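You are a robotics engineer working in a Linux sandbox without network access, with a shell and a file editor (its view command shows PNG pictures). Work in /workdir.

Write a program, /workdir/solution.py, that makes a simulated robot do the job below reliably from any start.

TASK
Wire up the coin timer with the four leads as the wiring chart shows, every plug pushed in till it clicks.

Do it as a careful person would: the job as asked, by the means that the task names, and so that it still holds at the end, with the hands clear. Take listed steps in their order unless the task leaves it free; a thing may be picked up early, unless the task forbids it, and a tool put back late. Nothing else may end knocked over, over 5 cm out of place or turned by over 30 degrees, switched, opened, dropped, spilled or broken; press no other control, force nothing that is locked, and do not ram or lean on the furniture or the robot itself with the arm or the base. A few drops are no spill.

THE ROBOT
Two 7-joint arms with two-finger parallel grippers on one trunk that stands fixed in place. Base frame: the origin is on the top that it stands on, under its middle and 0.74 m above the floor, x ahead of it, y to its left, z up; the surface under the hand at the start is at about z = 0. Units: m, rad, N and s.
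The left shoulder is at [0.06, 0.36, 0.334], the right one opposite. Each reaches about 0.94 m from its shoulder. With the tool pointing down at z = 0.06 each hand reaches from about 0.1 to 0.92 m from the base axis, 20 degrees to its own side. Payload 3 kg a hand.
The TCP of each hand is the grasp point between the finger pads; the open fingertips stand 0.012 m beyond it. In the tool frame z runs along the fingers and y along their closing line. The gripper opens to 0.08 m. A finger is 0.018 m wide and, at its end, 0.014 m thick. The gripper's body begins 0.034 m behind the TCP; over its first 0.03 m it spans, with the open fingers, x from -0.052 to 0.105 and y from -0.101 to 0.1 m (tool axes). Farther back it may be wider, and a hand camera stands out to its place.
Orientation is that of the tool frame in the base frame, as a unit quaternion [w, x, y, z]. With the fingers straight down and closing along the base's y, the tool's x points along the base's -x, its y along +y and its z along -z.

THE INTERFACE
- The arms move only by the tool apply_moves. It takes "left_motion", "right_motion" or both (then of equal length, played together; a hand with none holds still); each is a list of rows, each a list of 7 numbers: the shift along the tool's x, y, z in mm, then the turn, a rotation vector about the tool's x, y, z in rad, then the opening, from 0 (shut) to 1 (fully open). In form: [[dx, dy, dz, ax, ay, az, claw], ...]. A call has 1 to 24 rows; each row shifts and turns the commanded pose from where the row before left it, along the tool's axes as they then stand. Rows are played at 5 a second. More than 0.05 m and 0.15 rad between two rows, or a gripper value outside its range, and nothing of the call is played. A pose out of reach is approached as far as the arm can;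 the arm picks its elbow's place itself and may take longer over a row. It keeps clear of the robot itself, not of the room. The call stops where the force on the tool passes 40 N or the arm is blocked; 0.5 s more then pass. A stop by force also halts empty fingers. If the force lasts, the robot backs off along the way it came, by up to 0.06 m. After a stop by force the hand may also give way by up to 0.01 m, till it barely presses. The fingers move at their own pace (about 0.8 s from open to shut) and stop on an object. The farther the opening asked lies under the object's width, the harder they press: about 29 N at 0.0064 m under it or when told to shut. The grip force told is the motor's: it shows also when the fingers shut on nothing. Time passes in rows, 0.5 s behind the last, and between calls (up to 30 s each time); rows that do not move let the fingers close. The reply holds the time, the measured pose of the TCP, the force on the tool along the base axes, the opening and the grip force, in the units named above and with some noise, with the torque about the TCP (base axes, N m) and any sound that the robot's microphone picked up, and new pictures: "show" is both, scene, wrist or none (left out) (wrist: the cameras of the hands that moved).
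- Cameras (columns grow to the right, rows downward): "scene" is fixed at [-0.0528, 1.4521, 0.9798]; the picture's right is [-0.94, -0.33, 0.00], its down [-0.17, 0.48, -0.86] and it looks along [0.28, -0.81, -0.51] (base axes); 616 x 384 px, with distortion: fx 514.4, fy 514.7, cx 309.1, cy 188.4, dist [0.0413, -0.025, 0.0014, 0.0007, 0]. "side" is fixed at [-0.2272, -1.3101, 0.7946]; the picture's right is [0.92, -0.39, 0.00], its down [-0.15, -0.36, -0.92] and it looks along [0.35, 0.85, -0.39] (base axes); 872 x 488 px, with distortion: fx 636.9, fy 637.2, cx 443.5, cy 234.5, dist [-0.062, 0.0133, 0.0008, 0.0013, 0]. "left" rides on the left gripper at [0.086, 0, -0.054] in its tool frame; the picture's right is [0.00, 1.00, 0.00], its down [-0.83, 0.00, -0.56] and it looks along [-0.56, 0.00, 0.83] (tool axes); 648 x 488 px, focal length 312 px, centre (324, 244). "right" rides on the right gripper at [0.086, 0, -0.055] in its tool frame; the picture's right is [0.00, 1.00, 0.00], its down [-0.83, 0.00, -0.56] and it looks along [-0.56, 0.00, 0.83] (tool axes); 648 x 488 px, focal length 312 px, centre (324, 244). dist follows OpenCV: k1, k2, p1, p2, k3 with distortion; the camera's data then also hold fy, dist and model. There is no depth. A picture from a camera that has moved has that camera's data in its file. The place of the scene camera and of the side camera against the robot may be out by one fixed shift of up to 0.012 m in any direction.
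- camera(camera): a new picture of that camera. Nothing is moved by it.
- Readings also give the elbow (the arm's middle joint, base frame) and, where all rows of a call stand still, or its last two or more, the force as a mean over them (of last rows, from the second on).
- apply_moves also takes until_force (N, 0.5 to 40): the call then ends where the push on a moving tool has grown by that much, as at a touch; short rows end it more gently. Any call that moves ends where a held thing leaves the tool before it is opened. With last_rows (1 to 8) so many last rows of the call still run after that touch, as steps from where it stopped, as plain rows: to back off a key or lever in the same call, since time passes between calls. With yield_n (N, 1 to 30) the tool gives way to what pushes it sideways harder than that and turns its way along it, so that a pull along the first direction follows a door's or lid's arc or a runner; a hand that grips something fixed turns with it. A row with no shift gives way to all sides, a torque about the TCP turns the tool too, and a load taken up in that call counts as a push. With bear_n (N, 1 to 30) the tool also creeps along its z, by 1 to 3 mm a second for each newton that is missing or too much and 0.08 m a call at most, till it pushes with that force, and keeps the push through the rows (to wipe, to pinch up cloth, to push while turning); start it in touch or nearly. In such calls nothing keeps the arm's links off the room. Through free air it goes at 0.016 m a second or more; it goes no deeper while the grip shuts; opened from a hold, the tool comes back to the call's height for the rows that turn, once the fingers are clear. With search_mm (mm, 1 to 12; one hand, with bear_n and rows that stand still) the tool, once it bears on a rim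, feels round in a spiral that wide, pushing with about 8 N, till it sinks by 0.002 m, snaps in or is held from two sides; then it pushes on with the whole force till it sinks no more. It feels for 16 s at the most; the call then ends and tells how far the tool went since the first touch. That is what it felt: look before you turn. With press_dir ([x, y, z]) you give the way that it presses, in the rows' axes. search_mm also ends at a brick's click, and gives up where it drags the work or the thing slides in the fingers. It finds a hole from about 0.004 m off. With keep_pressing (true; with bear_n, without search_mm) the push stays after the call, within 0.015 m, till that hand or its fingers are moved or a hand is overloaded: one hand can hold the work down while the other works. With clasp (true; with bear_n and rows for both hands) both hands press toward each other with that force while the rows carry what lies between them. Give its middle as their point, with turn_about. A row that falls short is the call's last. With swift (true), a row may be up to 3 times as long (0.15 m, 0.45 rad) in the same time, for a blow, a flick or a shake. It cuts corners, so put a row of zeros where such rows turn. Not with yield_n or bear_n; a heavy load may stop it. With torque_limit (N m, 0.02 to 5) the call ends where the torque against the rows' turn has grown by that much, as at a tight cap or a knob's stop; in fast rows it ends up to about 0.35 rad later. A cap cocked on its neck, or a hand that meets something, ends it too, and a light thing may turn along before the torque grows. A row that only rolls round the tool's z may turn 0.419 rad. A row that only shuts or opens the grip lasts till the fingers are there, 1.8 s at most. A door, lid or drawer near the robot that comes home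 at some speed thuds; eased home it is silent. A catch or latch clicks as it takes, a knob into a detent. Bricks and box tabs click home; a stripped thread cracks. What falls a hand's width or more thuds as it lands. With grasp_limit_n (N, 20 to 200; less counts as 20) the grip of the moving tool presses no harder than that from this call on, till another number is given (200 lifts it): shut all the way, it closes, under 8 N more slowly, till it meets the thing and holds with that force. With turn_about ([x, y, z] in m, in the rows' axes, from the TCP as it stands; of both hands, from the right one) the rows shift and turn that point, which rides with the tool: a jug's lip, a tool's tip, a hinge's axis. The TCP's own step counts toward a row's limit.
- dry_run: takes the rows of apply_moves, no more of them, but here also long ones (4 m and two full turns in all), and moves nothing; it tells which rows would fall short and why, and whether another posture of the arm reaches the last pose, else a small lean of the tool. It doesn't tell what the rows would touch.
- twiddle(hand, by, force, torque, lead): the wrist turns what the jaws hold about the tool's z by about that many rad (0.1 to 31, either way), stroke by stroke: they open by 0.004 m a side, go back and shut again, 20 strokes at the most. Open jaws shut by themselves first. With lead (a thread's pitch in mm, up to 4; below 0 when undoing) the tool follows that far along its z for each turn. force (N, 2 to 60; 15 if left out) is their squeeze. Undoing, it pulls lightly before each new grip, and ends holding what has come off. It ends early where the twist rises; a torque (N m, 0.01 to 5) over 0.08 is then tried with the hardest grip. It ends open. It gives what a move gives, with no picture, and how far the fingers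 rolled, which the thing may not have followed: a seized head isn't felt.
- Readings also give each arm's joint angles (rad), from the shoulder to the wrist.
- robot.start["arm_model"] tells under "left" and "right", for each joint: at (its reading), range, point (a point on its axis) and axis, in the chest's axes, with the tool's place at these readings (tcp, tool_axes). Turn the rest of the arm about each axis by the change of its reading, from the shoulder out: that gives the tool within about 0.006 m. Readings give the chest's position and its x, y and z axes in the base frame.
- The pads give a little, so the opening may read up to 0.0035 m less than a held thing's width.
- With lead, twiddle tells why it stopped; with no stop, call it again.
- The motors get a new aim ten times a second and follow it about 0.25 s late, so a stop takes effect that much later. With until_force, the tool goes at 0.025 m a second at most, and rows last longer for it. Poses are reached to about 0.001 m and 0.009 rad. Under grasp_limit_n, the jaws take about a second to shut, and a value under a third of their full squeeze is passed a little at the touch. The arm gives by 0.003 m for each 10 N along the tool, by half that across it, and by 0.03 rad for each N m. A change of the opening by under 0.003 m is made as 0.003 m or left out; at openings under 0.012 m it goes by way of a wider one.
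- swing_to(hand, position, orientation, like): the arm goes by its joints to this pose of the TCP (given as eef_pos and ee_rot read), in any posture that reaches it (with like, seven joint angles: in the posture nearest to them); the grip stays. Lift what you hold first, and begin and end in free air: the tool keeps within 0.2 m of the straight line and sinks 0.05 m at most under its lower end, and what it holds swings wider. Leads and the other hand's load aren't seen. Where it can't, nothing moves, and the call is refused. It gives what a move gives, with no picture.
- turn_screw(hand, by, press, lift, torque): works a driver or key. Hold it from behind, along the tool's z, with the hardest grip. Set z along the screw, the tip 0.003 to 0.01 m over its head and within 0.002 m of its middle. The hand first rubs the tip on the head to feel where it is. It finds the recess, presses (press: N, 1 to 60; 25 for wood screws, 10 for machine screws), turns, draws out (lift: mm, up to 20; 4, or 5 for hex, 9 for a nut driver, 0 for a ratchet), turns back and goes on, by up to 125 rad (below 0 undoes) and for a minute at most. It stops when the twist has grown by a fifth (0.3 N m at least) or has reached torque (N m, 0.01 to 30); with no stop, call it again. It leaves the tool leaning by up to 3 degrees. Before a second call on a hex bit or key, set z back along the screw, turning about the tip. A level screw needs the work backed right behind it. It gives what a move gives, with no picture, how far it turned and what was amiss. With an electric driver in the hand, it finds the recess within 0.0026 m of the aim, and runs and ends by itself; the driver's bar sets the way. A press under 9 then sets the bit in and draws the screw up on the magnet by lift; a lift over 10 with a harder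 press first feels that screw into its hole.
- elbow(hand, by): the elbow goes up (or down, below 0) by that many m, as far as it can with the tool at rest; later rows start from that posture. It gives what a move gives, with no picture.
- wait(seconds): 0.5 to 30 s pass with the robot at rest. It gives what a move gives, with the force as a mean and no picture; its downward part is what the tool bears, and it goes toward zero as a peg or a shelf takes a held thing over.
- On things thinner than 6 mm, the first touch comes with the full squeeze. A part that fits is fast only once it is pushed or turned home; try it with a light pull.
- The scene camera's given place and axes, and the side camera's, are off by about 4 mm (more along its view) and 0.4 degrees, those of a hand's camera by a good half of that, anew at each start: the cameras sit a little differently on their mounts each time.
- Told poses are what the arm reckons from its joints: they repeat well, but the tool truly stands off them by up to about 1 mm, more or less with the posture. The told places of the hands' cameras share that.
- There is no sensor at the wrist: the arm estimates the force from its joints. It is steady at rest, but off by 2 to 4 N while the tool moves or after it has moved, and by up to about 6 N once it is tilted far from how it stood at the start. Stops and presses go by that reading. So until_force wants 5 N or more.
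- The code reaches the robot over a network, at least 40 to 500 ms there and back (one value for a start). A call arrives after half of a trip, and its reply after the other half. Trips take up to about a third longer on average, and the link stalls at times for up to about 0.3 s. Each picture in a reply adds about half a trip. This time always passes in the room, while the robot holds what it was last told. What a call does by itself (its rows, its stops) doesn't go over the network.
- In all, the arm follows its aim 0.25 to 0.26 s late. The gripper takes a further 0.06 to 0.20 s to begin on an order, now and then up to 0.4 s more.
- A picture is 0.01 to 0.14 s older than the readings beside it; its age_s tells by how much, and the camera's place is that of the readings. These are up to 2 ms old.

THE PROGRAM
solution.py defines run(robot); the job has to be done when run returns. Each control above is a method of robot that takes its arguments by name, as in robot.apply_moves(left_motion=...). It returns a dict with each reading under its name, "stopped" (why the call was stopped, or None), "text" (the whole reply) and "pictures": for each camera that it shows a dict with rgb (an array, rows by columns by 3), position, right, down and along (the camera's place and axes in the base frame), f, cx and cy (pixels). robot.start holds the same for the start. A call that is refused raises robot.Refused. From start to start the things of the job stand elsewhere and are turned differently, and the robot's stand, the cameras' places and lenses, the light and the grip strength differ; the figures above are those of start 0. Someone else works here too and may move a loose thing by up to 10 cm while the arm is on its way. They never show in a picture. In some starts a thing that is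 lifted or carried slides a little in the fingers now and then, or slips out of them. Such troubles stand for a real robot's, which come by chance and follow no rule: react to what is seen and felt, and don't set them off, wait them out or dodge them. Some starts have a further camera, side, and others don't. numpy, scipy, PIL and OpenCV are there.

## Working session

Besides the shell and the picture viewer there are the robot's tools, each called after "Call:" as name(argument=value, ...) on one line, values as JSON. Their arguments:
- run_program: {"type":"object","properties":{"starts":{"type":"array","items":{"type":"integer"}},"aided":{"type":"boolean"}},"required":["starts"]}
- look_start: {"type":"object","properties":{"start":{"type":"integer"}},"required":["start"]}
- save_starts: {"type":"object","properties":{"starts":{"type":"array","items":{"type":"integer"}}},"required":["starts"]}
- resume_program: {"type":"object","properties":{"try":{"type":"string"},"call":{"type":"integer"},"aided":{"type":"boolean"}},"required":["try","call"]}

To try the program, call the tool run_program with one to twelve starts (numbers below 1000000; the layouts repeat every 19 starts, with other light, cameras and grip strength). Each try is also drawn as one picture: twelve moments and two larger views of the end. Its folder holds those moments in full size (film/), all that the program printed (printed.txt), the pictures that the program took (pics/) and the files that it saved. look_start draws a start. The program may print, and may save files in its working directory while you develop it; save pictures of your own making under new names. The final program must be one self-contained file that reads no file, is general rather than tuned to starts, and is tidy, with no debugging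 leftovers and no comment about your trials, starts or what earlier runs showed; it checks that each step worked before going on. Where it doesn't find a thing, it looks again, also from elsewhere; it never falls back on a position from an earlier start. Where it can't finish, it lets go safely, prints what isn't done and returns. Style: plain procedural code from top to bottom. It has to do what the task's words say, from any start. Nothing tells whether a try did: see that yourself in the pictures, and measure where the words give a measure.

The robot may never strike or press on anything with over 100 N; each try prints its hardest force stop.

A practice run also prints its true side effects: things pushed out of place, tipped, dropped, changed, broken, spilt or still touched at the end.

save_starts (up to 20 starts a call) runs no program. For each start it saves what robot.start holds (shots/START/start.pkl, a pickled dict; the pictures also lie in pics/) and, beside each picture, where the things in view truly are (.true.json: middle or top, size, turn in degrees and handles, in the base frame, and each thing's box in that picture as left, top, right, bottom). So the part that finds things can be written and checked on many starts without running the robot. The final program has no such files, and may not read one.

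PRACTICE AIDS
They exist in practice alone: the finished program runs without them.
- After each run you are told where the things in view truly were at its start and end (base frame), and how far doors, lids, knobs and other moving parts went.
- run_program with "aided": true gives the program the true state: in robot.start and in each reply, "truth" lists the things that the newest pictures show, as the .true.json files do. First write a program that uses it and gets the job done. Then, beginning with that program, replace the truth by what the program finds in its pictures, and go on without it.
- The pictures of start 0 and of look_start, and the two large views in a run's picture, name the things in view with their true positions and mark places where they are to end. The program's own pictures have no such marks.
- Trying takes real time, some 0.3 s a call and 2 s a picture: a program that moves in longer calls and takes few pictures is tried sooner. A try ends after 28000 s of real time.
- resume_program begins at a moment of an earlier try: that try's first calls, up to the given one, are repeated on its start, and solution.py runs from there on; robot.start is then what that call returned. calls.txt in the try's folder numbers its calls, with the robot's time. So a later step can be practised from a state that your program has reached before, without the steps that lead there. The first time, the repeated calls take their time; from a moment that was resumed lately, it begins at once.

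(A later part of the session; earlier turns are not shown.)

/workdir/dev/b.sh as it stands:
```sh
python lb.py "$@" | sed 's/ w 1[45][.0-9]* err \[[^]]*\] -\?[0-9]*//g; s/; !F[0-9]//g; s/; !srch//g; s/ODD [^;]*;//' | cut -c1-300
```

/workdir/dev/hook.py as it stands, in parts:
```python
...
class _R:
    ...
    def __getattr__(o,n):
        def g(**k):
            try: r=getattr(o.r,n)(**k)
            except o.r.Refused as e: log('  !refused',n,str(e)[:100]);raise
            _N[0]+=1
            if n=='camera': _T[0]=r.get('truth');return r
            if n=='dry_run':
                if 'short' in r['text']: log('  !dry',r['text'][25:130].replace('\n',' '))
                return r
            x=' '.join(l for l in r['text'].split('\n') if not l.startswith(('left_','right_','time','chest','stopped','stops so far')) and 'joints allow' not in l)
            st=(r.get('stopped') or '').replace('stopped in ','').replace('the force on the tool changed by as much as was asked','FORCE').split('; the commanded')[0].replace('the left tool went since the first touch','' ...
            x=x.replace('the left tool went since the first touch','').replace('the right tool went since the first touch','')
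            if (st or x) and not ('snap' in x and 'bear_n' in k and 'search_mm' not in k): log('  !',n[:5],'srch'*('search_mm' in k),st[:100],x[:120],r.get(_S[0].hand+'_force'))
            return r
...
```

Call:
run_program(starts=[4,5,6,7,10,11,12,13,14,15,16,18], aided=true)

```text
start 4: the program ran to its end; ended at 751 s after 334 calls; force stops 0; side effects: none; picture: runs/024_start4/film.png
truly, at the start (base frame, m): green lead middle [0.257, 0.275, 0.003]; green plug middle [0.381, 0.296, 0.007], turned -109.0 degrees; green plug middle [0.343, 0.182, 0.007], turned -106.0 degrees; red lead middle [0.227, 0.155, 0.004]; red plug middle [0.33, 0.233, 0.007], turned -81.0 degrees; red plug middle [0.339, 0.105, 0.007], turned -83.0 degrees; blue lead middle [0.243, 0.002, 0.003]; blue plug middle [0.351, 0.062, 0.007], turned -90.0 degrees; blue plug middle [0.352, -0.058, 0.007], turned -90.0 degrees; yellow lead middle [0.27, -0.112, 0.003]; yellow plug middle [0.403, -0.104, 0.007], turned -122.0 degrees; yellow plug middle [0.339, -0.205, 0.007], turned -122.0 degrees; wiring chart middle [0.625, 0.094, 0.163], turned -87.0 degrees; tall bamboo middle [0.365, -0.33, 0.099], turned -55.0 degrees; short bamboo middle [0.365, -0.385, 0.069], turned -140.0 degrees; purple kale rosette middle [0.29, -0.345, 0.044], turned -90.0 degrees
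truly, at the end (base frame, m): green lead middle [0.326, 0.021, 0.021]; green plug middle [0.428, 0.114, 0.042], turned -90.0 degrees; green plug middle [0.428, -0.072, 0.042], turned -90.0 degrees; red lead middle [0.327, 0.258, 0.018]; red plug middle [0.426, 0.355, 0.042], turned -90.0 degrees; red plug middle [0.426, 0.162, 0.042], turned -90.0 degrees; blue lead middle [0.326, -0.079, 0.02]; blue plug middle [0.426, 0.018, 0.042], turned -90.0 degrees; blue plug middle [0.426, -0.175, 0.042], turned -89.0 degrees; yellow lead middle [0.327, 0.147, 0.02]; yellow plug middle [0.428, 0.252, 0.042], turned -90.0 degrees; yellow plug middle [0.428, 0.066, 0.042], turned -90.0 degrees; pine sprig middle [0.368, -0.764, 0.07], turned -90.0 degrees; wiring chart middle [0.625, 0.094, 0.163], turned -87.0 degrees; sprig stand middle [0.33, -0.8, 0.014], turned -90.0 degrees
All four leads are plugged in.

start 5: the program ran to its end; ended at 862 s after 384 calls; force stops 0; side effects: none; picture: runs/024_start5/film.png
truly, at the start (base frame, m): green lead middle [0.236, 0.408, 0.004]; green plug middle [0.339, 0.48, 0.007], turned -84.0 degrees; green plug middle [0.352, 0.361, 0.007], turned -82.0 degrees; red lead middle [0.27, 0.309, 0.004]; red plug middle [0.393, 0.317, 0.007], turned -116.0 degrees; red plug middle [0.343, 0.207, 0.007], turned -116.0 degrees; blue lead middle [0.288, 0.232, 0.003]; blue plug middle [0.412, 0.224, 0.007], turned -123.0 degrees; blue plug middle [0.347, 0.123, 0.007], turned -123.0 degrees; yellow lead middle [0.265, -0.077, 0.003]; yellow plug middle [0.311, 0.04, 0.007], turned -50.0 degrees; yellow plug middle [0.388, -0.052, 0.007], turned -50.0 degrees; wiring chart middle [0.629, 0.153, 0.163],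 turned -89.0 degrees; tall bamboo middle [0.365, -0.28, 0.099], turned -55.0 degrees
truly, at the end (base frame, m): green lead middle [0.326, 0.067, 0.019]; green plug middle [0.428, 0.164, 0.042], turned -90.0 degrees; green plug middle [0.428, -0.022, 0.042], turned -90.0 degrees; red lead middle [0.326, 0.309, 0.021]; red plug middle [0.426, 0.405, 0.042], turned -91.0 degrees; red plug middle [0.426, 0.212, 0.042], turned -90.0 degrees; blue lead middle [0.327, -0.028, 0.019]; blue plug middle [0.426, 0.068, 0.042], turned -89.0 degrees; blue plug middle [0.426, -0.125, 0.042], turned -89.0 degrees; yellow lead middle [0.326, 0.207, 0.019]; yellow plug middle [0.428, 0.302, 0.042], turned -90.0 degrees; yellow plug middle [0.428, 0.116, 0.042], turned -90.0 degrees; wiring chart middle [0.629, 0.153, 0.163], turned -89.0 degrees; pine sprig middle [0.368, -0.714, 0.07], turned -90.0 degrees; sprig stand middle [0.33, -0.75, 0.014], turned -90.0 degrees
All four leads are plugged in.

start 6: the program ran to its end; ended at 876 s after 369 calls; force stops 0; side effects: none; picture: runs/024_start6/film.png
truly, at the start (base frame, m): green lead middle [0.305, 0.389, 0.003]; green plug middle [0.422, 0.435, 0.007], turned -97.0 degrees; green plug middle [0.407, 0.316, 0.007], turned -97.0 degrees; red lead middle [0.294, 0.191, 0.003]; red plug middle [0.387, 0.274, 0.007], turned -77.0 degrees; red plug middle [0.413, 0.157, 0.007], turned -77.0 degrees; blue lead middle [0.237, 0.071, 0.003]; blue plug middle [0.36, 0.089, 0.007], turned -111.0 degrees; blue plug middle [0.318, -0.023, 0.007], turned -111.0 degrees; yellow lead middle [0.146, -0.181, 0.003]; yellow plug middle [0.233, -0.09, 0.007], turned -72.0 degrees; yellow plug middle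 [0.27, -0.204, 0.007], turned -72.0 degrees; wiring chart middle [0.632, 0.175, 0.163], turned -94.0 degrees; tall bamboo middle [0.365, -0.33, 0.099], turned -55.0 degrees; desk bell middle [0.89, -0.06, 0.031], turned -90.0 degrees; short bamboo middle [0.365, -0.385, 0.069], turned -140.0 degrees
truly, at the end (base frame, m): green lead middle [0.326, 0.021, 0.019]; green plug middle [0.428, 0.114, 0.042], turned -90.0 degrees; green plug middle [0.428, -0.072, 0.042], turned -90.0 degrees; red lead middle [0.326, 0.259, 0.02]; red plug middle [0.426, 0.355, 0.042], turned -91.0 degrees; red plug middle [0.426, 0.162, 0.042], turned -91.0 degrees; blue lead middle [0.326, -0.078, 0.02]; blue plug middle [0.426, 0.018, 0.042], turned -90.0 degrees; blue plug middle [0.426, -0.175, 0.043], turned -90.0 degrees; yellow lead middle [0.326, 0.16, 0.021]; yellow plug middle [0.428, 0.252, 0.042], turned -91.0 degrees; yellow plug middle [0.428, 0.066, 0.042], turned -90.0 degrees; wiring chart middle [0.632, 0.175, 0.163], turned -94.0 degrees; chestnut jelly bar middle [0.29, 0.74, 0.012], turned -95.0 degrees
All four leads are plugged in.

start 7: the program ran to its end; ended at 723 s after 352 calls; force stops 0; side effects: none; picture: runs/024_start7/film.png
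truly, at the start (base frame, m): green lead middle [0.267, 0.371, 0.003]; green plug middle [0.389, 0.403, 0.007], turned -104.0 degrees; green plug middle [0.36, 0.286, 0.007], turned -104.0 degrees; red lead middle [0.195, 0.135, 0.004]; red plug middle [0.298, 0.204, 0.007], turned -85.0 degrees; red plug middle [0.309, 0.083, 0.007], turned -86.0 degrees; blue lead middle [0.272, 0.048, 0.003]; blue plug middle [0.341, 0.151, 0.007], turned -63.0 degrees; blue plug middle [0.397, 0.045, 0.007], turned -63.0 degrees; yellow lead middle [0.193, -0.045, 0.004]; yellow plug middle [0.302, 0.018, 0.007], turned -89.0 degrees; yellow plug middle [0.305, -0.102, 0.007], turned -88.0 degrees; wiring chart middle [0.623, 0.156, 0.163], turned -90.0 degrees; desk bell middle [0.89, -0.06, 0.031], turned -90.0 degrees; tall bamboo middle [0.365, -0.33, 0.099], turned -55.0 degrees
truly, at the end (base frame, m): green lead middle [0.325, 0.021, 0.021]; green plug middle [0.428, 0.114, 0.042], turned -90.0 degrees; green plug middle [0.428, -0.072, 0.042], turned -90.0 degrees; red lead middle [0.326, 0.261, 0.02]; red plug middle [0.426, 0.355, 0.042], turned -90.0 degrees; red plug middle [0.426, 0.162, 0.042], turned -91.0 degrees; blue lead middle [0.327, -0.078, 0.018]; blue plug middle [0.426, 0.018, 0.042], turned -90.0 degrees; blue plug middle [0.426, -0.175, 0.042], turned -89.0 degrees; yellow lead middle [0.326, 0.158, 0.019]; yellow plug middle [0.428, 0.252, 0.042], turned -90.0 degrees; yellow plug middle [0.428, 0.066, 0.042], turned -90.0 degrees; pine sprig middle [0.368, -0.764, 0.07], turned -90.0 degrees; wiring chart middle [0.623, 0.156, 0.163], turned -90.0 degrees; sprig stand middle [0.33, -0.8, 0.014], turned -90.0 degrees
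All four leads are plugged in.

start 10: the program ran to its end; ended at 931 s after 415 calls; force stops 0; side effects: none; picture: runs/024_start10/film.png
truly, at the start (base frame, m): green lead middle [0.266, 0.387, 0.003]; green plug middle [0.391, 0.376, 0.007], turned -123.0 degrees; green plug middle [0.326, 0.276, 0.007], turned -123.0 degrees; red lead middle [0.26, 0.078, 0.003]; red plug middle [0.326, 0.183, 0.007], turned -61.0 degrees; red plug middle [0.384, 0.078, 0.007], turned -61.0 degrees; blue lead middle [0.274, -0.125, 0.004]; blue plug middle [0.331, -0.014, 0.007], turned -56.0 degrees; blue plug middle [0.397, -0.114, 0.007], turned -56.0 degrees; yellow lead middle [0.247, -0.194, 0.003]; yellow plug middle [0.372, -0.184, 0.007], turned -113.0 degrees; yellow plug middle [0.324, -0.294, 0.007], turned -113.0 degrees; wiring chart middle [0.64, 0.056, 0.163], turned -88.0 degrees; tall bamboo middle [0.365, -0.38, 0.099], turned -55.0 degrees
truly, at the end (base frame, m): green lead middle [0.326, -0.03, 0.019]; green plug middle [0.428, 0.064, 0.042], turned -90.0 degrees; green plug middle [0.428, -0.122, 0.042], turned -89.0 degrees; red lead middle [0.326, 0.211, 0.02]; red plug middle [0.426, 0.305, 0.042], turned -90.0 degrees; red plug middle [0.426, 0.112, 0.042], turned -90.0 degrees; blue lead middle [0.327, -0.129, 0.019]; blue plug middle [0.426, -0.032, 0.042], turned -89.0 degrees; blue plug middle [0.426, -0.225, 0.042], turned -89.0 degrees; yellow lead middle [0.326, 0.108, 0.019]; yellow plug middle [0.428, 0.202, 0.042], turned -90.0 degrees; yellow plug middle [0.428, 0.016, 0.042], turned -90.0 degrees; pine sprig middle [0.368, -0.814, 0.07], turned -90.0 degrees; wiring chart middle [0.64, 0.056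, 0.163], turned -88.0 degrees; sprig stand middle [0.33, -0.85, 0.014], turned -90.0 degrees; ornament base middle [0.34, -0.65, 0.034], turned -90.0 degrees
All four leads are plugged in.

start 11: the program ran to its end; ended at 1324 s after 490 calls; force stops 0; side effects: none; picture: runs/024_start11/film.png
truly, at the start (base frame, m): green lead middle [0.286, 0.225, 0.003]; green plug middle [0.38, 0.309, 0.007], turned -76.0 degrees; green plug middle [0.407, 0.192, 0.007], turned -77.0 degrees; red lead middle [0.254, 0.174, 0.004]; red plug middle [0.36, 0.248, 0.007], turned -80.0 degrees; red plug middle [0.363, 0.133, 0.007], turned -80.0 degrees; blue lead middle [0.247, 0.031, 0.003]; blue plug middle [0.369, 0.056, 0.007], turned -107.0 degrees; blue plug middle [0.334, -0.058, 0.007], turned -107.0 degrees; yellow lead middle [0.202, -0.16, 0.003]; yellow plug middle [0.316, -0.108, 0.007], turned -94.0 degrees; yellow plug middle [0.309, -0.227, 0.007], turned -94.0 degrees; wiring chart middle [0.624, 0.003, 0.163], turned -91.0 degrees; tall bamboo middle [0.365, -0.33, 0.099], turned -55.0 degrees; desk bell middle [0.89, -0.06, 0.031], turned -90.0 degrees
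truly, at the end (base frame, m): green lead middle [0.327, 0.02, 0.019]; green plug middle [0.428, 0.114, 0.042], turned -90.0 degrees; green plug middle [0.428, -0.072, 0.042], turned -90.0 degrees; red lead middle [0.326, 0.259, 0.02]; red plug middle [0.426, 0.355, 0.042], turned -91.0 degrees; red plug middle [0.426, 0.162, 0.042], turned -91.0 degrees; blue lead middle [0.328, -0.075, 0.016]; blue plug middle [0.426, 0.018, 0.042], turned -91.0 degrees; blue plug middle [0.426, -0.175, 0.042], turned -91.0 degrees; yellow lead middle [0.326, 0.16, 0.02]; yellow plug middle [0.428, 0.252, 0.042], turned -91.0 degrees; yellow plug middle [0.428, 0.066, 0.042], turned -90.0 degrees; wiring chart middle [0.624, 0.003, 0.163], turned -91.0 degrees; chestnut jelly bar middle [0.29, 0.74, 0.012], turned -95.0 degrees
All four leads are plugged in.

start 12: the program ran to its end; ended at 1229 s after 479 calls; force stops 0; side effects: none; picture: runs/024_start12/film.png
truly, at the start (base frame, m): green lead middle [0.269, 0.354, 0.003]; green plug middle [0.321, 0.469, 0.007], turned -53.0 degrees; green plug middle [0.393, 0.373, 0.007], turned -53.0 degrees; red lead middle [0.248, 0.146, 0.003]; red plug middle [0.367, 0.182, 0.007], turned -102.0 degrees; red plug middle [0.342, 0.065, 0.007], turned -105.0 degrees; blue lead middle [0.262, 0.076, 0.004]; blue plug middle [0.381, 0.114, 0.007], turned -101.0 degrees; blue plug middle [0.357, -0.003, 0.007], turned -101.0 degrees; yellow lead middle [0.169, -0.131, 0.003]; yellow plug middle [0.269, -0.054, 0.007], turned -81.0 degrees; yellow plug middle [0.288, -0.172, 0.007], turned -81.0 degrees; wiring chart middle [0.639, 0.099, 0.163], turned -88.0 degrees; tall bamboo middle [0.365,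 -0.28, 0.099], turned -55.0 degrees
truly, at the end (base frame, m): green lead middle [0.326, 0.069, 0.02]; green plug middle [0.428, 0.164, 0.042], turned -90.0 degrees; green plug middle [0.428, -0.022, 0.042], turned -90.0 degrees; red lead middle [0.327, 0.311, 0.018]; red plug middle [0.426, 0.405, 0.042], turned -90.0 degrees; red plug middle [0.426, 0.212, 0.042], turned -91.0 degrees; blue lead middle [0.326, -0.028, 0.02]; blue plug middle [0.426, 0.068, 0.042], turned -90.0 degrees; blue plug middle [0.426, -0.125, 0.042], turned -90.0 degrees; yellow lead middle [0.326, 0.209, 0.019]; yellow plug middle [0.428, 0.302, 0.042], turned -90.0 degrees; yellow plug middle [0.428, 0.116, 0.042], turned -90.0 degrees; wiring chart middle [0.639, 0.099, 0.163], turned -88.0 degrees; chestnut jelly bar middle [0.29, 0.79, 0.012], turned -95.0 degrees
All four leads are plugged in.

start 13: the program ran to its end; ended at 1063 s after 422 calls; force stops 0; side effects: none; picture: runs/024_start13/film.png
truly, at the start (base frame, m): green lead middle [0.274, 0.387, 0.003]; green plug middle [0.363, 0.476, 0.007], turned -73.0 degrees; green plug middle [0.397, 0.361, 0.007], turned -73.0 degrees; red lead middle [0.263, 0.213, 0.003]; red plug middle [0.359, 0.292, 0.007], turned -80.0 degrees; red plug middle [0.38, 0.174, 0.007], turned -80.0 degrees; blue lead middle [0.237, 0.14, 0.004]; blue plug middle [0.317, 0.233, 0.007], turned -70.0 degrees; blue plug middle [0.362, 0.122, 0.007], turned -69.0 degrees; yellow lead middle [0.195, -0.078, 0.003]; yellow plug middle [0.31, -0.028, 0.007], turned -95.0 degrees; yellow plug middle [0.3, -0.148, 0.007], turned -95.0 degrees; wiring chart middle [0.634, 0.126, 0.163], turned -95.0 degrees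; tall bamboo middle [0.365, -0.28, 0.099], turned -55.0 degrees; chestnut jelly bar middle [0.29, 0.79, 0.012], turned -95.0 degrees
truly, at the end (base frame, m): green lead middle [0.326, 0.067, 0.02]; green plug middle [0.428, 0.164, 0.043], turned -90.0 degrees; green plug middle [0.428, -0.022, 0.042], turned -90.0 degrees; red lead middle [0.327, 0.311, 0.019]; red plug middle [0.426, 0.405, 0.042], turned -91.0 degrees; red plug middle [0.426, 0.212, 0.042], turned -91.0 degrees; blue lead middle [0.327, -0.025, 0.02]; blue plug middle [0.426, 0.068, 0.042], turned -90.0 degrees; blue plug middle [0.426, -0.125, 0.042], turned -91.0 degrees; yellow lead middle [0.326, 0.209, 0.019]; yellow plug middle [0.428, 0.302, 0.042], turned -90.0 degrees; yellow plug middle [0.428, 0.116, 0.042], turned -91.0 degrees; wiring chart middle [0.634, 0.126, 0.163], turned -95.0 degrees; chestnut jelly bar middle [0.29, 0.79, 0.012], turned -95.0 degrees
All four leads are plugged in.

start 14: the program ran to its end; ended at 801 s after 356 calls; force stops 0; side effects: none; picture: runs/024_start14/film.png
truly, at the start (base frame, m): green lead middle [0.263, 0.33, 0.003]; green plug middle [0.347, 0.428, 0.007], turned -67.0 degrees; green plug middle [0.384, 0.316, 0.007], turned -66.0 degrees; red lead middle [0.254, 0.204, 0.004]; red plug middle [0.365, 0.236, 0.007], turned -109.0 degrees; red plug middle [0.351, 0.111, 0.007], turned -114.0 degrees; blue lead middle [0.293, -0.019, 0.003]; blue plug middle [0.393, 0.055, 0.007], turned -82.0 degrees; blue plug middle [0.409, -0.064, 0.007], turned -82.0 degrees; yellow lead middle [0.267, -0.191, 0.003]; yellow plug middle [0.388, -0.157, 0.007], turned -103.0 degrees; yellow plug middle [0.361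, -0.274, 0.007], turned -103.0 degrees; wiring chart middle [0.635, 0.124, 0.163], turned -95.0 degrees; tall bamboo middle [0.365, -0.33, 0.099], turned -55.0 degrees
truly, at the end (base frame, m): green lead middle [0.326, 0.02, 0.02]; green plug middle [0.428, 0.114, 0.042], turned -90.0 degrees; green plug middle [0.428, -0.072, 0.042], turned -91.0 degrees; red lead middle [0.326, 0.259, 0.019]; red plug middle [0.426, 0.355, 0.042], turned -91.0 degrees; red plug middle [0.426, 0.162, 0.042], turned -91.0 degrees; blue lead middle [0.328, -0.077, 0.016]; blue plug middle [0.426, 0.018, 0.041], turned -90.0 degrees; blue plug middle [0.426, -0.175, 0.042], turned -91.0 degrees; yellow lead middle [0.326, 0.159, 0.018]; yellow plug middle [0.428, 0.252, 0.042], turned -90.0 degrees; yellow plug middle [0.428, 0.066, 0.042], turned -91.0 degrees; pine sprig middle [0.368, -0.764, 0.07], turned -90.0 degrees; wiring chart middle [0.635, 0.124, 0.163], turned -95.0 degrees; sprig stand middle [0.33, -0.8, 0.014], turned -90.0 degrees
All four leads are plugged in.

start 15: the program ran to its end; ended at 883 s after 349 calls; force stops 0; side effects: none; picture: runs/024_start15/film.png
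truly, at the start (base frame, m): green lead middle [0.232, 0.359, 0.003]; green plug middle [0.357, 0.341, 0.007], turned -127.0 degrees; green plug middle [0.285, 0.245, 0.007], turned -127.0 degrees; red lead middle [0.298, 0.21, 0.003]; red plug middle [0.409, 0.265, 0.007], turned -93.0 degrees; red plug middle [0.403, 0.145, 0.007], turned -93.0 degrees; blue lead middle [0.222, 0.029, 0.003]; blue plug middle [0.319, 0.107, 0.007], turned -80.0 degrees; blue plug middle [0.34, -0.011, 0.007], turned -80.0 degrees; yellow lead middle [0.202, -0.143, 0.003]; yellow plug middle [0.292, -0.055, 0.007], turned -74.0 degrees; yellow plug middle [0.325, -0.17, 0.007], turned -74.0 degrees; wiring chart middle [0.639, 0.14, 0.163], turned -91.0 degrees; tall bamboo middle [0.365, -0.28, 0.099], turned -55.0 degrees
truly, at the end (base frame, m): green lead middle [0.326, 0.071, 0.02]; green plug middle [0.428, 0.164, 0.042], turned -90.0 degrees; green plug middle [0.428, -0.022, 0.042], turned -90.0 degrees; red lead middle [0.326, 0.309, 0.02]; red plug middle [0.426, 0.405, 0.042], turned -90.0 degrees; red plug middle [0.426, 0.212, 0.042], turned -90.0 degrees; blue lead middle [0.326, -0.029, 0.02]; blue plug middle [0.426, 0.068, 0.042], turned -90.0 degrees; blue plug middle [0.426, -0.125, 0.042], turned -90.0 degrees; yellow lead middle [0.326, 0.21, 0.02]; yellow plug middle [0.428, 0.302, 0.042], turned -90.0 degrees; yellow plug middle [0.428, 0.116, 0.042], turned -90.0 degrees; wiring chart middle [0.639, 0.14, 0.163], turned -91.0 degrees; chestnut jelly bar middle [0.29, 0.79, 0.012], turned -95.0 degrees
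All four leads are plugged in.

start 16: the program ran to its end; ended at 982 s after 448 calls; force stops 0; side effects: none; picture: runs/024_start16/film.png
truly, at the start (base frame, m): green lead middle [0.239, 0.275, 0.004]; green plug middle [0.291, 0.389, 0.007], turned -53.0 degrees; green plug middle [0.363, 0.293, 0.007], turned -53.0 degrees; red lead middle [0.219, 0.203, 0.004]; red plug middle [0.342, 0.22, 0.007], turned -110.0 degrees; red plug middle [0.3, 0.108, 0.007], turned -111.0 degrees; blue lead middle [0.28, 0.065, 0.003]; blue plug middle [0.347, 0.17, 0.007], turned -61.0 degrees; blue plug middle [0.404, 0.065, 0.007], turned -61.0 degrees; yellow lead middle [0.189, -0.143, 0.003]; yellow plug middle [0.312, -0.115, 0.007], turned -106.0 degrees; yellow plug middle [0.279, -0.231, 0.007], turned -106.0 degrees; wiring chart middle [0.63, 0.095, 0.163], turned -91.0 degrees; desk bell middle [0.89, -0.06, 0.031], turned -90.0 degrees; tall bamboo middle [0.365, -0.33, 0.099], turned -55.0 degrees
truly, at the end (base frame, m): green lead middle [0.326, 0.022, 0.02]; green plug middle [0.428, 0.114, 0.042], turned -90.0 degrees; green plug middle [0.428, -0.072, 0.042], turned -90.0 degrees; red lead middle [0.326, 0.256, 0.02]; red plug middle [0.426, 0.355, 0.042], turned -90.0 degrees; red plug middle [0.426, 0.162, 0.042], turned -90.0 degrees; blue lead middle [0.327, -0.078, 0.019]; blue plug middle [0.426, 0.018, 0.042], turned -89.0 degrees; blue plug middle [0.426, -0.175, 0.042], turned -89.0 degrees; yellow lead middle [0.326, 0.16, 0.019]; yellow plug middle [0.428, 0.252, 0.042], turned -90.0 degrees; yellow plug middle [0.428, 0.066, 0.042], turned -90.0 degrees; wiring chart middle [0.63, 0.095, 0.163], turned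 -91.0 degrees; chestnut jelly bar middle [0.29, 0.74, 0.012], turned -95.0 degrees
All four leads are plugged in.

start 18: the program ran to its end; ended at 889 s after 369 calls; force stops 0; side effects: none; picture: runs/024_start18/film.png
truly, at the start (base frame, m): green lead middle [0.29, 0.435, 0.003]; green plug middle [0.404, 0.489, 0.007], turned -93.0 degrees; green plug middle [0.396, 0.369, 0.007], turned -93.0 degrees; red lead middle [0.273, 0.036, 0.004]; red plug middle [0.321, 0.146, 0.007], turned -54.0 degrees; red plug middle [0.4, 0.055, 0.007], turned -56.0 degrees; blue lead middle [0.268, 0.02, 0.003]; blue plug middle [0.361, 0.108, 0.007], turned -71.0 degrees; blue plug middle [0.385, -0.01, 0.007], turned -74.0 degrees; yellow lead middle [0.276, -0.111, 0.003]; yellow plug middle [0.402, -0.105, 0.007], turned -116.0 degrees; yellow plug middle [0.35, -0.213, 0.007], turned -116.0 degrees; wiring chart middle [0.636, 0.121, 0.163], turned -95.0 degrees; tall bamboo middle [0.365, -0.28, 0.099], turned -55.0 degrees
truly, at the end (base frame, m): green lead middle [0.326, 0.071, 0.02]; green plug middle [0.428, 0.164, 0.042], turned -90.0 degrees; green plug middle [0.428, -0.022, 0.042], turned -90.0 degrees; red lead middle [0.327, 0.31, 0.019]; red plug middle [0.426, 0.405, 0.043], turned -91.0 degrees; red plug middle [0.426, 0.212, 0.042], turned -90.0 degrees; blue lead middle [0.329, -0.028, 0.017]; blue plug middle [0.426, 0.068, 0.042], turned -90.0 degrees; blue plug middle [0.426, -0.125, 0.042], turned -90.0 degrees; yellow lead middle [0.347, 0.206, 0.025]; yellow plug middle [0.428, 0.116, 0.042], turned -90.0 degrees; yellow plug middle [0.428, 0.302, 0.042], turned -90.0 degrees; wiring chart middle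 [0.636, 0.121, 0.163], turned -95.0 degrees; chestnut jelly bar middle [0.29, 0.79, 0.012], turned -95.0 degrees
All four leads are plugged in.
```

```bash
cd /workdir/dev; for i in 11 12 13 16 18; do sh b.sh $i 024 | cut -c1-330; done
```

```text
/workdir/runs/024_start11
! apply   head pan, tilt: [-0.038, 1.103] (0.2 -0.3 1.2); ! apply   head pan, tilt: [-0.038, 1.103] (2.1 0.8 -0.8); ! swing   head pan, tilt: [-0.038, 1.103] (-0.6 -0.5 1.3); ! swing   head pan, tilt: [-0.038, 1.103] (0 -1.1 1); ! swing   head pan, tilt: [-0.038, 1.103] (0.9 0.7 0.9); ! swing   head
@14 h0 rL[79 159 11] rR[78 43 8] yL[126 -197 -5] yR[134 -315 -5] gL[61 220 14] gR[34 103 14] bL[72 -33 -18] bR[107 -147 -18] ygrb; P13.2 yL(175,-162); ! swing   head pan, tilt: [-0.038, 1.103] (-0.4 1 -0.2); ! swing   head pan, tilt: [-0.038, 1.103] (0 1.1 -0.1); ! swing   head pan, tilt: [-0.038, 1
@35 h0 yL[173 -163 0] grby; P13.9 bL(125,-62); ! swing   head pan, tilt: [-0.038, 1.103] (1.6 -0.6 1); ! swing   head pan, tilt: [-0.038, 1.103] (-0.4 -1.1 0.8); ! swing   head pan, tilt: [-0.038, 1.103] (-0.9 0.9 2.1); ! apply   head pan, tilt: [-0.038, 1.103] (0 0.3 2.7); ! apply   head pan, tilt:
@52 h0 bL[125 -62 -7] gryb; P14.4 bR(50,-138); ! swing   head pan, tilt: [-0.038, 1.103] (0.7 0.6 1); ! swing   head pan, tilt: [-0.038, 1.103] (0.3 1.2 0.7); ! apply   head pan, tilt: [-0.038, 1.103] (-0.6 1 1.4); ! apply   head pan, tilt: [-0.038, 1.103] (-0.9 1.7 1.3); ! apply   head pan, tilt: [
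@68 h0 bR[48 -140 5] gybr; P15.0 rR; ! swing   head pan, tilt: [-0.038, 1.103] (1.5 -3.2 0.8); ! swing   head pan, tilt: [-0.038, 1.103] (1.7 -2.5 2); ! swing   head pan, tilt: [-0.038, 1.103] (-0.5 -1.9 1.9); ! swing   head pan, tilt: [-0.038, 1.103] (-2 -1.1 0.6); ! swing   head pan, tilt: [-0.038
@91 h1 gybr; P14.1 rL; ! swing   head pan, tilt: [-0.038, 1.103] (-1.1 -1.4 1.2); ! swing   head pan, tilt: [-0.038, 1.103] (-0.9 -0.5 1.6); ! swing   head pan, tilt: [-0.038, 1.103] (-0.5 -0.7 0.9); ! swing   head pan, tilt: [-0.038, 1.103] (-0.2 -0.8 -0.8); ! swing   head pan, tilt: [-0.038, 1.103
@118 h2 gybr; P15.3 bL(175,0)~(200,-112); ! swing   head pan, tilt: [-0.038, 1.103] (1 -0.6 -0.1); ! swing   head pan, tilt: [-0.038, 1.103] (1.3 1.5 0.3); ! apply   head pan, tilt: [-0.038, 1.103] (0.8 1 0.7); ! apply   head pan, tilt: [-0.038, 1.103] (0.5 0.3 1); ! apply   head pan, tilt: [-0.038,
@136 h2 bL[174 3 -6] bR[199 -119 -16] gyrb; P12.3 gL(100,38)~(125,-75); ! swing   head pan, tilt: [-0.038, 1.103] (1.4 0.7 -0.4); ! apply   head pan, tilt: [-0.038, 1.103] (1.3 0.6 1); ! apply   head pan, tilt: [-0.038, 1.103] (0.9 0.5 0.5); ! apply   head pan, tilt: [-0.038, 1.103] (1.1 1 0.5); gL 
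@154 h2 gL[101 41 -11] gR[130 -72 -20] yrgb; P12.8 yL(50,-200); ! swing   head pan, tilt: [-0.038, 1.103] (1.4 -0.6 0.4); ! swing   head pan, tilt: [-0.038, 1.103] (0.2 1 0.2); ! apply   head pan, tilt: [-0.038, 1.103] (1 0.6 -1); ! apply   head pan, tilt: [-0.038, 1.103] (0.7 1.5 0.8); ! apply   he
@169 h2 yL[51 -198 -5] rgby; P11.2 bL(75,-112)~(125,-225); ! swing   head pan, tilt: [-0.038, 1.103] (2.2 0.1 -0.3); ! swing   head pan, tilt: [-0.038, 1.103] (1.3 1.4 0.2); ! swing   head pan, tilt: [-0.038, 1.103] (-0.5 0.6 -0.2); ! apply   head pan, tilt: [-0.038, 1.103] (0.5 0.7 0.5); ! apply   
@189 h2 gL[134 -47 68] gR[102 -83 107] bL[75 -111 -2] bR[124 -248 -27] yrgb;  P14.5 bR(125,-150)~(150,0); ! swing   head pan, tilt: [-0.038, 1.103] (0.6 1.9 0); ! swing   head pan, tilt: [-0.038, 1.103] (1.1 0.2 -0.1); ! swing   head pan, tilt: [-0.038, 1.103] (1 0.7 -0.6); ! swing   head pan, tilt:
@215 h2 bL[152 1 22] bR[127 -152 14] yrgb;  P11.3 bL; ! swing   head pan, tilt: [-0.038, 1.103] (0.4 -1.6 0.2); ! swing   head pan, tilt: [-0.038, 1.103] (-0.1 0.8 0.4); ! swing   head pan, tilt: [-0.038, 1.103] (-0.4 1.4 0.3); ! swing   head pan, tilt: [-0.038, 1.103] (1.8 0.9 -0.7); ! swing   head
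@242 h3 bR[112 -168 13] yrgb;  P9.6 bR; ! swing   head pan, tilt: [-0.038, 1.103] (1.9 -0.6 -0.1); ! swing   head pan, tilt: [-0.038, 1.103] (0.6 1.3 -0.3); ! swing   head pan, tilt: [-0.038, 1.103] (1.1 0.9 -0.1); ! swing   head pan, tilt: [-0.038, 1.103] (-1.1 2.4 1.6); ! swing   head pan, tilt: [
@268 h4 yrgb; P9.0 gL(100,-38)~(125,-150); ! swing   head pan, tilt: [-0.038, 1.103] (2 0.5 0.9); ! swing   head pan, tilt: [-0.038, 1.103] (0.5 1 2.1); ! swing   head pan, tilt: [-0.038, 1.103] (0.7 1.4 -0.1); ! swing   head pan, tilt: [-0.038, 1.103] (1.1 0.4 0.5); ! apply   head pan, tilt: [-0.03
@285 h4 yrgb; P10.5 gL(100,-38)~(125,-150); No; P11.7 gL(50,25)~(125,-125); ! swing   head pan, tilt: [-0.038, 1.103] (2 -0.2 1.1); ! swing   head pan, tilt: [-0.038, 1.103] (2.5 2 0.2); ! apply   head pan, tilt: [-0.038, 1.103] (0.7 1.3 1.7); ! apply   head pan, tilt: [-0.038, 1.103] (0.9 0.4 1.5);
@304 h4 gL[52 30 -10] gR[137 -130 -23] yrbg;  P6.8 gR; ! swing   head pan, tilt: [-0.038, 1.103] (1.7 0.7 0.6); ! swing   head pan, tilt: [-0.038, 1.103] (1 2.3 -0.5); ! apply   head pan, tilt: [-0.038, 1.103] (0.9 0.4 -0.7); ! apply   head pan, tilt: [-0.038, 1.103] (0.2 0.8 -0.2); ! apply   head p
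@326 h5 gL[52 21 22] ybrg; P5.8 gL; ! swing   head pan, tilt: [-0.038, 1.103] (1 0.2 1.2); ! swing   head pan, tilt: [-0.038, 1.103] (-0.1 1.2 0.4); ! apply   head pan, tilt: [-0.038, 1.103] (0.6 0.5 0.1); ! apply   head pan, tilt: [-0.038, 1.103] (-0.7 0.8 1.1); ! apply   head pan, tilt: [-0.038, 1
@349 h6 ybrg; P4.8 yL(50,125)~(125,-25); ! swing   head pan, tilt: [-0.038, 1.103] (1.9 0.1 2.1); ! swing   head pan, tilt: [-0.038, 1.103] (1.1 1.1 -0.2); ! apply   head pan, tilt: [-0.038, 1.103] (1.2 0.6 -0.6); ! apply   head pan, tilt: [-0.038, 1.103] (1.2 0.4 0.2); ! apply   head pan, tilt: [-0
@368 h6 yL[46 129 -4] yR[122 -22 -24] brgy; P2.0 yR; ! swing   head pan, tilt: [-0.038, 1.103] (1.1 1.6 0.5); ! swing   head pan, tilt: [-0.038, 1.103] (1.1 1.1 0.2); ! apply   head pan, tilt: [-0.038, 1.103] (0.5 1.3 0.1); ! apply   head pan, tilt: [-0.038, 1.103] (0.3 0.8 0.9); ! apply   head pan,
@386 h7 brgy;  P1.1 yL; ! swing   head pan, tilt: [-0.038, 1.103] (1.9 0 0.6); ! swing   head pan, tilt: [-0.038, 1.103] (0.7 0.7 -0.4); ! apply   head pan, tilt: [-0.038, 1.103] (0.3 2.6 1.1); ! apply   head pan, tilt: [-0.038, 1.103] (-0.1 1.7 1.1); ! apply   head pan, tilt: [-0.038, 1.103] (0.2 1
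@406 h8 brgy; ! swing   head pan, tilt: [-0.038, 1.103] (0.5 1.1 -1.4); ! swing   head pan, tilt: [-0.038, 1.103] (0.1 1.7 0.7); ! apply   head pan, tilt: [-0.038, 1.103] (0.2 2.3 0); ! apply   head pan, tilt: [-0.038, 1.103] (-0.3 -1.3 -0.8); ! apply   head pan, tilt: [-0.038, 1.103] (-21.1 -11.9 3
@484 h8 brgy; END real 2.44e+03 cpu 53.3 
/workdir/runs/024_start12
rig 439.5 141.0 [-1.8 2.6 1.3] [-1.1 -2.0 4.7]; rolls rL20; 
@14 h0 rL[72 42 -12] rR[96 -76 -16] yL[174 -196 8] yR[154 -314 7] gL[120 327 38] gR[47 232 38] bL[58 -26 -12] bR[82 -144 -12] rygb; P20.2 yL(150,-238); yL l l10 sh ; 
@33 h0 yL[149 -237 -4] rgby; P19.6 yL(200,-200); yL l l10 sh ; 
@49 h0 yL[201 -199 0] rgby; P17.8 bL; bL l l30 ; OK; 
@75 h1 rgyb; P16.5 bR; bR l l30 ; OK; 
@96 h2 rgyb; P15.5 rL(75,150)~(125,0); rL r l10 sh ; 
@123 h2 rL[73 152 -4] rR[122 0 -25] gybr; P14.7 rR; rR r l30 ; OK; 
@141 h3 rL[69 157 -19] gybr; P13.8 rL; rL r l30 ; OK; 
@165 h4 gybr; P13.3 yL(75,150)~(125,38); !refused swing_to it found no way there; nothing moved; swing failed right [0.2,0.7,1.0,1.4,-0.0,1.6,1.1] [0.1,-0.8,1.3,2.9,1.0,0.8,0.5]; !refused swing_to it found no way there; nothing moved; swing failed right [0.2,0.7,1.0,1.4,-0.0,1.6,1.1] [0.1,-0.8,1.3,2
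@184 h4 yL[146 64 -10] yR[179 -48 -19] gbry; P11.2 yR; yR r l30 ; OK; 
@203 h5 yL[120 79 10] gbry; P16.2 yL; yL r l30 sh ; OK; 
@226 h6 gbry; P9.7 gL(75,25)~(125,-125); No; P10.7 gL(125,-50)~(150,-200); No; P11.8 gL(150,88)~(175,-62); No; P13.1 gL(175,25)~(200,-88); No; P15.1 gL(75,-50)~(125,-162); No; P15.2 gR(50,-112)~(125,38); gR r sk-12 l30 sh None w 29.2 line 21; False; 
@237 h6 gbry; P9.7 gL(75,25)~(125,-125); No; P10.7 gL(125,-50)~(150,-200); No; P11.8 gL(150,88)~(175,-62); No; P13.1 gL(175,25)~(200,-88); No; P15.1 gL(75,-50)~(125,-162); No; P16.5 gL(125,50)~(150,-62); No; P16.7 gR(50,-112)~(125,38); gR r sk-12 l30 sh None w 29.2 line 21; False; 
@246 h6 gbry; P9.7 gL(75,25)~(125,-125); No; P10.7 gL(125,-50)~(150,-200); No; P11.8 gL(150,88)~(175,-62); No; P13.1 gL(175,25)~(200,-88); No; P15.1 gL(75,-50)~(125,-162); No; P16.5 gL(125,50)~(150,-62); No; P17.6 gL(50,113)~(125,-38); No; P18.2 gR(75,-162)~(125,-50); No; P18.9 gL(150,-88)~(175,-238
@250 h6 gbry; P10.2 gL(125,-50)~(150,-200); No; P11.2 gL(125,62)~(150,-50); No; P12.2 gL(50,25)~(125,-125); No; P13.7 gL(175,25)~(200,-88); No; P15.4 gL(175,88)~(200,-62); No; P16.6 gL(75,-50)~(125,-162); No; P17.0 gR(50,-112)~(125,38); gR r sk-12 l30 sh None w 29.2 line 21; False; 
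@259 h6 gbry; P9.7 gL(75,25)~(125,-125); No; P10.7 gL(125,-50)~(150,-200); No; P11.8 gL(150,88)~(175,-62); No; P13.1 gL(175,25)~(200,-88); No; P15.1 gL(75,-50)~(125,-162); No; P16.6 gL(175,-100)~(200,-213); No; P17.7 gL(125,50)~(150,-62); No; P18.7 gL(100,188)~(125,38); No; P19.7 gR(50,-112)~(125,38
@269 h6 gbry; P9.7 gL(75,25)~(125,-125); No; P10.7 gL(125,-50)~(150,-200); No; P11.8 gL(150,88)~(175,-62); No; P13.1 gL(175,25)~(200,-88); No; P15.1 gL(75,-50)~(125,-162); No; P16.6 gL(175,-100)~(200,-213); No; P17.7 gL(125,50)~(150,-62); No; P18.7 gL(100,188)~(125,38); No; P19.8 gL(50,-100)~(125,-2
@281 h6 gbry; P9.7 gL(75,25)~(125,-125); No; P10.7 gL(125,-50)~(150,-200); No; P11.8 gL(150,88)~(175,-62); No; P13.1 gL(175,25)~(200,-88); No; P15.1 gL(75,-50)~(125,-162); No; P16.5 gL(125,50)~(150,-62); No; P17.6 gL(175,-100)~(200,-213); No; P18.7 gL(100,188)~(125,38); No; P19.8 gL(50,-100)~(125,-2
@292 h6 gbry; P9.7 gL(75,25)~(125,-125); No; P10.7 gL(125,-50)~(150,-200); No; P11.8 gL(150,88)~(175,-62); No; P13.1 gL(175,25)~(200,-88); No; P15.1 gL(75,-50)~(125,-162); No; P16.5 gL(125,50)~(150,-62); No; P17.6 gL(50,113)~(125,-38); No; P18.6 gL(175,-100)~(200,-213); No; P19.7 gL(100,188)~(125,38
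@301 h6 gbry; P9.7 gL(75,25)~(125,-125); No; P10.7 gL(125,-50)~(150,-200); No; P11.8 gL(150,88)~(175,-62); No; P13.1 gL(175,25)~(200,-88); No; P15.1 gL(75,-50)~(125,-162); No; P16.5 gL(125,50)~(150,-62); No; P17.6 gL(50,113)~(125,-38); No; P18.6 gL(175,-100)~(200,-213); No; P19.7 gL(100,188)~(125,38
@310 h6 gbry; P9.7 gL(75,25)~(125,-125); No; P10.7 gL(125,-50)~(150,-200); No; P11.8 gL(150,88)~(175,-62); No; P13.1 gL(175,25)~(200,-88); No; P15.0 gL(75,-50)~(125,-162); No; P16.5 gL(125,50)~(150,-62); No; P17.6 gL(50,113)~(125,-38); No; P18.6 gL(175,-100)~(200,-213); No; P19.7 gL(100,188)~(125,38
@314 h6 gbry; P10.2 gL(125,-50)~(150,-200); No; P11.2 gL(125,62)~(150,-50); No; P12.2 gL(50,25)~(125,-125); No; P13.7 gL(175,25)~(200,-88); No; P15.4 gL(175,88)~(200,-62); No; P16.6 gL(75,-50)~(125,-162); No; P18.1 gL(50,-100)~(125,-213); No; P19.2 gL(175,-100)~(200,-213); No; P20.2 gL(100,188)~(125
@331 h6 gL[118 34 18] gR[47 -114 4] bryg; P4.0 gL(75,25)~(125,-125); gL r l10 sh ; 
@350 h6 gL[74 27 -4] gR[121 -126 -21] bryg;  P2.1 gR; gR r l30 sh ; OK; 
@371 h7 gL[72 23 13] bryg; P1.1 gL; gL r l30 ; OK; 
@394 h8 bryg; 
@471 h8 bryg; END real 2.31e+03 cpu 267 
/workdir/runs/024_start13
rig 438.5 141.0 [1.6 1.5 -3.8] [-0.8 -1.1 1.5]; rolls rL20; 
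@14 h0 rL[79 153 11] rR[59 33 8] yL[133 -168 -7] yR[144 -287 -6] gL[78 336 17] gR[43 221 17] bL[122 94 20] bR[78 -19 20] rygb; P17.8 bR(75,-138)~(125,-25); bR r l10 sh ; 
@32 h0 bL[124 -24 18] bR[74 -139 9] rygb; P18.1 bR(125,-100); bR r l10 sh ; 
@48 h0 bL[125 -23 4] bR[126 -101 12] rygb; P18.2 yL(200,-188); yL l l10 sh ; 
@70 h0 yL[200 -188 0] rgby; P16.8 bR(100,-188); bR l l10 sh ; 
@87 h0 bR[100 -190 7] rgyb;  P15.1 bL; bL r l30 ; OK; 
@116 h1 bR[93 -189 -6] rgyb; P14.2 bR; bR l sk-12 l30 ; OK; 
@142 h2 rgyb; P15.1 rL(75,150)~(125,0); rL r l10 sh ; 
@165 h2 rL[73 152 -4] rR[122 1 -28] gybr; P13.7 rR; rR r l30 ; OK; 
@183 h3 rL[71 157 -20] gybr; P12.7 rL; rL r l30 ; OK; 
@207 h4 gybr; P11.3 yL(75,125)~(125,-25); yL r l10 sh ; 
@226 h4 yL[68 128 -4] yR[118 -18 -19] gbry; P9.5 yR; yR r l30 ; OK; 
@244 h5 gbry; P8.6 yL; yL r l30 ; OK; 
@263 h6 gbry; P7.5 gR(50,-112)~(125,38); gR r l30 sh ; 
@281 h6 gL[122 34 24] gR[48 -114 8] brgy;  P4.5 gL(75,25)~(125,-125); gL r l10 sh ; 
@300 h6 gL[74 27 -5] gR[113 -147 -26] bryg;  P2.1 gR; gR r l30 ; OK; 
@322 h7 bryg; P1.1 gL; gL r l30 ; OK; 
@342 h8 bryg; 
@418 h8 bryg; END real 2.18e+03 cpu 45.8 
/workdir/runs/024_start16
rig 440.0 89.0 [-2.1 0.7 5.4] [-0.0 2.6 1.1]; rolls; 
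@14 h0 rL[98 131 -20] rR[140 18 -22] yL[132 -206 -18] yR[165 -322 -18] gL[150 297 37] gR[78 202 37] bL[93 80 29] bR[37 -26 28] ygbr; P16.6 yL(100,-138); yL l l10 sh ; 
@35 h0 yL[100 -138 -1] gbry; P15.3 rL(50,150); rL r l10 sh ; 
@57 h0 rL[47 150 -1] gbyr; P14.1 rR; rR r l30 sh ; OK; 
@77 h1 gbyr; P13.2 rL; rL r l30 ; OK; 
@98 h2 byrg; P11.6 bR(100,-188)~(125,-75); bR l l30 sh ; 
@124 h2 bL[114 -86 9] bR[98 -190 10] yrgb; P13.2 bL; bL l l30 ; OK; 
@146 h3 yrgb; P12.3 bR; bR l l30 ; OK; 
@165 h4 yrgb; P11.3 yL(75,125)~(125,-25); !refused swing_to it found no way there; nothing moved; swing failed left [-0.8,-0.0,1.8,2.1,0.0,1.7,0.3] [0.0,-0.1,-1.2,1.9,0.0,1.4,-0.8]; yL r l10 sh ; 
@190 h4 yL[71 125 -4] yR[112 -10 -16] rgby;  P5.6 yR; yR r l30 ; OK; 
@210 h5 rgyb; P4.7 yL; yL r l30 ; OK; 
@230 h6 rgby; P4.1 gR(50,-112)~(125,38); gR r l10 sh None w 26.4 line 21; False; 
@239 h6 rgyb; P5.6 gR(50,-112)~(125,38); gR r l10 sh None w 26.4 line 21; False; 
@247 h6 rgyb; P7.1 gR(50,-112)~(125,38); gR r sk-12 l30 sh ; 
@265 h6 gL[118 37 21] gR[48 -116 3] rybg; P3.9 gL(125,-50)~(150,-200); gL r l10 sh ; 
@284 h6 gL[125 -50 -6] gR[163 -227 -18] rybg;  P4.3 gR(150,-62)~(175,50); No; P5.7 gR(100,-125)~(125,25); gR l l10 sh ; 
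@310 h6 gL[129 21 14] gR[103 -127 6] rybg; P2.1 gL; gL r l30 sh ; OK; 
@336 h7 gR[97 -126 -12] rybg; P1.1 gR; gR r l30 ; OK; 
@358 h8 rybg; !refused swing_to it found no way there; nothing moved; swing failed right [2.6,1.0,-1.7,2.8,1.0,0.7,0.1] [2.5,1.4,-1.7,2.8,1.5,1.1,-0.3]; 
@440 h8 rybg; END real 2.08e+03 cpu 46.2 
/workdir/runs/024_start18
rig 438.0 140.0 [-0.0 -3.0 2.5] [0.2 -0.1 -0.1]; rolls rL20; 
@14 h0 rL[119 7 36] rR[39 -85 33] yL[39 -244 -26] yR[92 -352 -26] gL[39 350 -2] gR[45 230 -2] bL[78 -31 18] bR[56 -149 16] ygbr; P17.2 rL(75,150)~(125,38); rL r l10 sh ; 
@32 h0 rL[74 151 -12] rR[125 37 -19] ygbr; P15.8 rR; rR r l30 ; OK; 
@50 h1 ygbr; P14.5 rL; rL r l30 ; OK; 
@69 h2 ygbr; P15.7 bR(100,-150)~(125,0); bR r l10 sh ; 
@88 h2 bL[123 0 24] bR[98 -151 6] ygrb; P13.8 bL; bL r l30 ; OK; 
@107 h3 bR[85 -162 7] ygrb; P12.9 bR; bR l l30 ; OK; 
@135 h4 ygrb; P19.2 yL(75,150)~(125,38); yL r l30 sh ; laydown; 
@164 h4 yL[110 -1 75] yR[78 -117 -20] gyrb;  P11.8 yR(125,-50)~(150,62); yR r l10 sh ; 
@183 h4 yL[162 57 50] yR[147 -47 -50] grby;  P9.7 yR; yR r sk12 l30 ; OK; 
@208 h5 yL[138 45 109] grby; P8.6 yL; yL r l30 ; OK; 
@227 h6 grby; P7.4 gR(100,-150)~(125,-38); gR r l10 sh ; 
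@244 h6 gL[131 -38 20] gR[101 -152 13] rbyg; P2.1 gL; gL r l30 ; OK; 
@266 h7 gR[95 -146 -16] rbyg;  P1.1 gR; gR r l30 ; OK; 
@286 h8 rbyg; 
@365 h8 rbyg; END real 1.97e+03 cpu 35.3 
```

```bash
cd /workdir/dev; cat /workdir/runs/024_start*/log.txt | grep -c "push True"; grep -H "push False\|ih None\|after\|SEATED\|FAILED\|move short\|refused\|passed its\|blocked\|thud\|left the\|slip" /workdir/runs/024_start*/log.txt | sed 's/.*024_start//; s/.log.txt//' | cut -c1-200
```

```text
96
12: 374 #169   !refused swing_to it found no way there; nothing moved
12: 374 #169   !refused swing_to it found no way there; nothing moved
12: 374 #169   !refused swing_to it found no way there; nothing moved
12: 374 #169   !refused swing_to it found no way there; nothing moved
16: 361 #170   !refused swing_to it found no way there; nothing moved
16: 954 #430   !refused swing_to it found no way there; nothing moved
6: 844 #352   !refused swing_to it found no way there; nothing moved
7: 684 #331   !refused swing_to it found no way there; nothing moved
```

```bash
cd /workdir/dev; sed -i "s/'stops so far')) and/'stops so far','head pan')) and/" hook.py; sed -i "s/ | cut -c1-300/ | sed 's\/! [a-z]* *head pan[^;]*; \/\/g' | cut -c1-300/" b.sh; cat b.sh; ls /workdir/runs/024_start16/pics | sed -n '1,400p' | grep png | tr '\n' ' ' | cut -c1-1500; grep -n "camera" /workdir/runs/024_start16/calls.txt | sed -n 40,56p | cut -c1-100; ls /workdir/runs/024_start11/pics | head
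```

```text
python lb.py "$@" | sed 's/ w 1[45][.0-9]* err \[[^]]*\] -\?[0-9]*//g; s/; !F[0-9]//g; s/; !srch//g; s/ODD [^;]*;//' | sed 's/! [a-z]* *head pan[^;]*; //g' | cut -c1-300
000_left.png 000_right.png 000_scene.png 000_side.png 003_left.png 007_right.png 015_right.png 017_right.png 021_right.png 034_left.png 037_left.png 050_left.png 063_right.png 066_right.png 078_right.png 083_right.png 085_right.png 092_right.png 104_right.png 107_right.png 110_right.png 116_right.png 128_right.png 141_left.png 143_left.png 159_left.png 163_left.png 166_left.png 171_left.png 184_left.png 188_left.png 190_left.png 196_left.png 204_left.png 216_right.png 219_right.png 233_right.png 237_right.png 239_right.png 245_right.png 255_right.png 259_right.png 262_right.png 267_right.png 277_right.png 280_right.png 282_right.png 285_right.png 288_right.png 290_right.png 293_right.png 298_right.png 300_right.png 315_right.png 319_right.png 321_right.png 335_right.png 347_left.png 349_left.png 363_left.png 374_right.png 376_right.png 381_right.png 391_right.png 395_right.png 397_right.png 402_right.png 413_right.png 502_right.png 
225:225 491.7 s camera
234:234 506.0 s camera
237:237 509.0 s camera
239:239 513.7 s camera
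242:242 518.1 s camera
245:245 521.1 s camera
247:247 525.8 s camera
250:250 530.1 s camera
254:254 535.8 s camera
256:256 540.4 s camera
269:269 593.3 s camera
273:273 598.0 s camera
275:275 602.7 s camera
288:288 655.7 s camera
299:299 678.5 s camera
301:301 683.4 s camera
314:314 738.0 s camera
000_left.json
000_left.png
000_right.json
000_right.png
000_scene.json
000_scene.png
000_side.json
000_side.png
003_left.json
003_left.png
```

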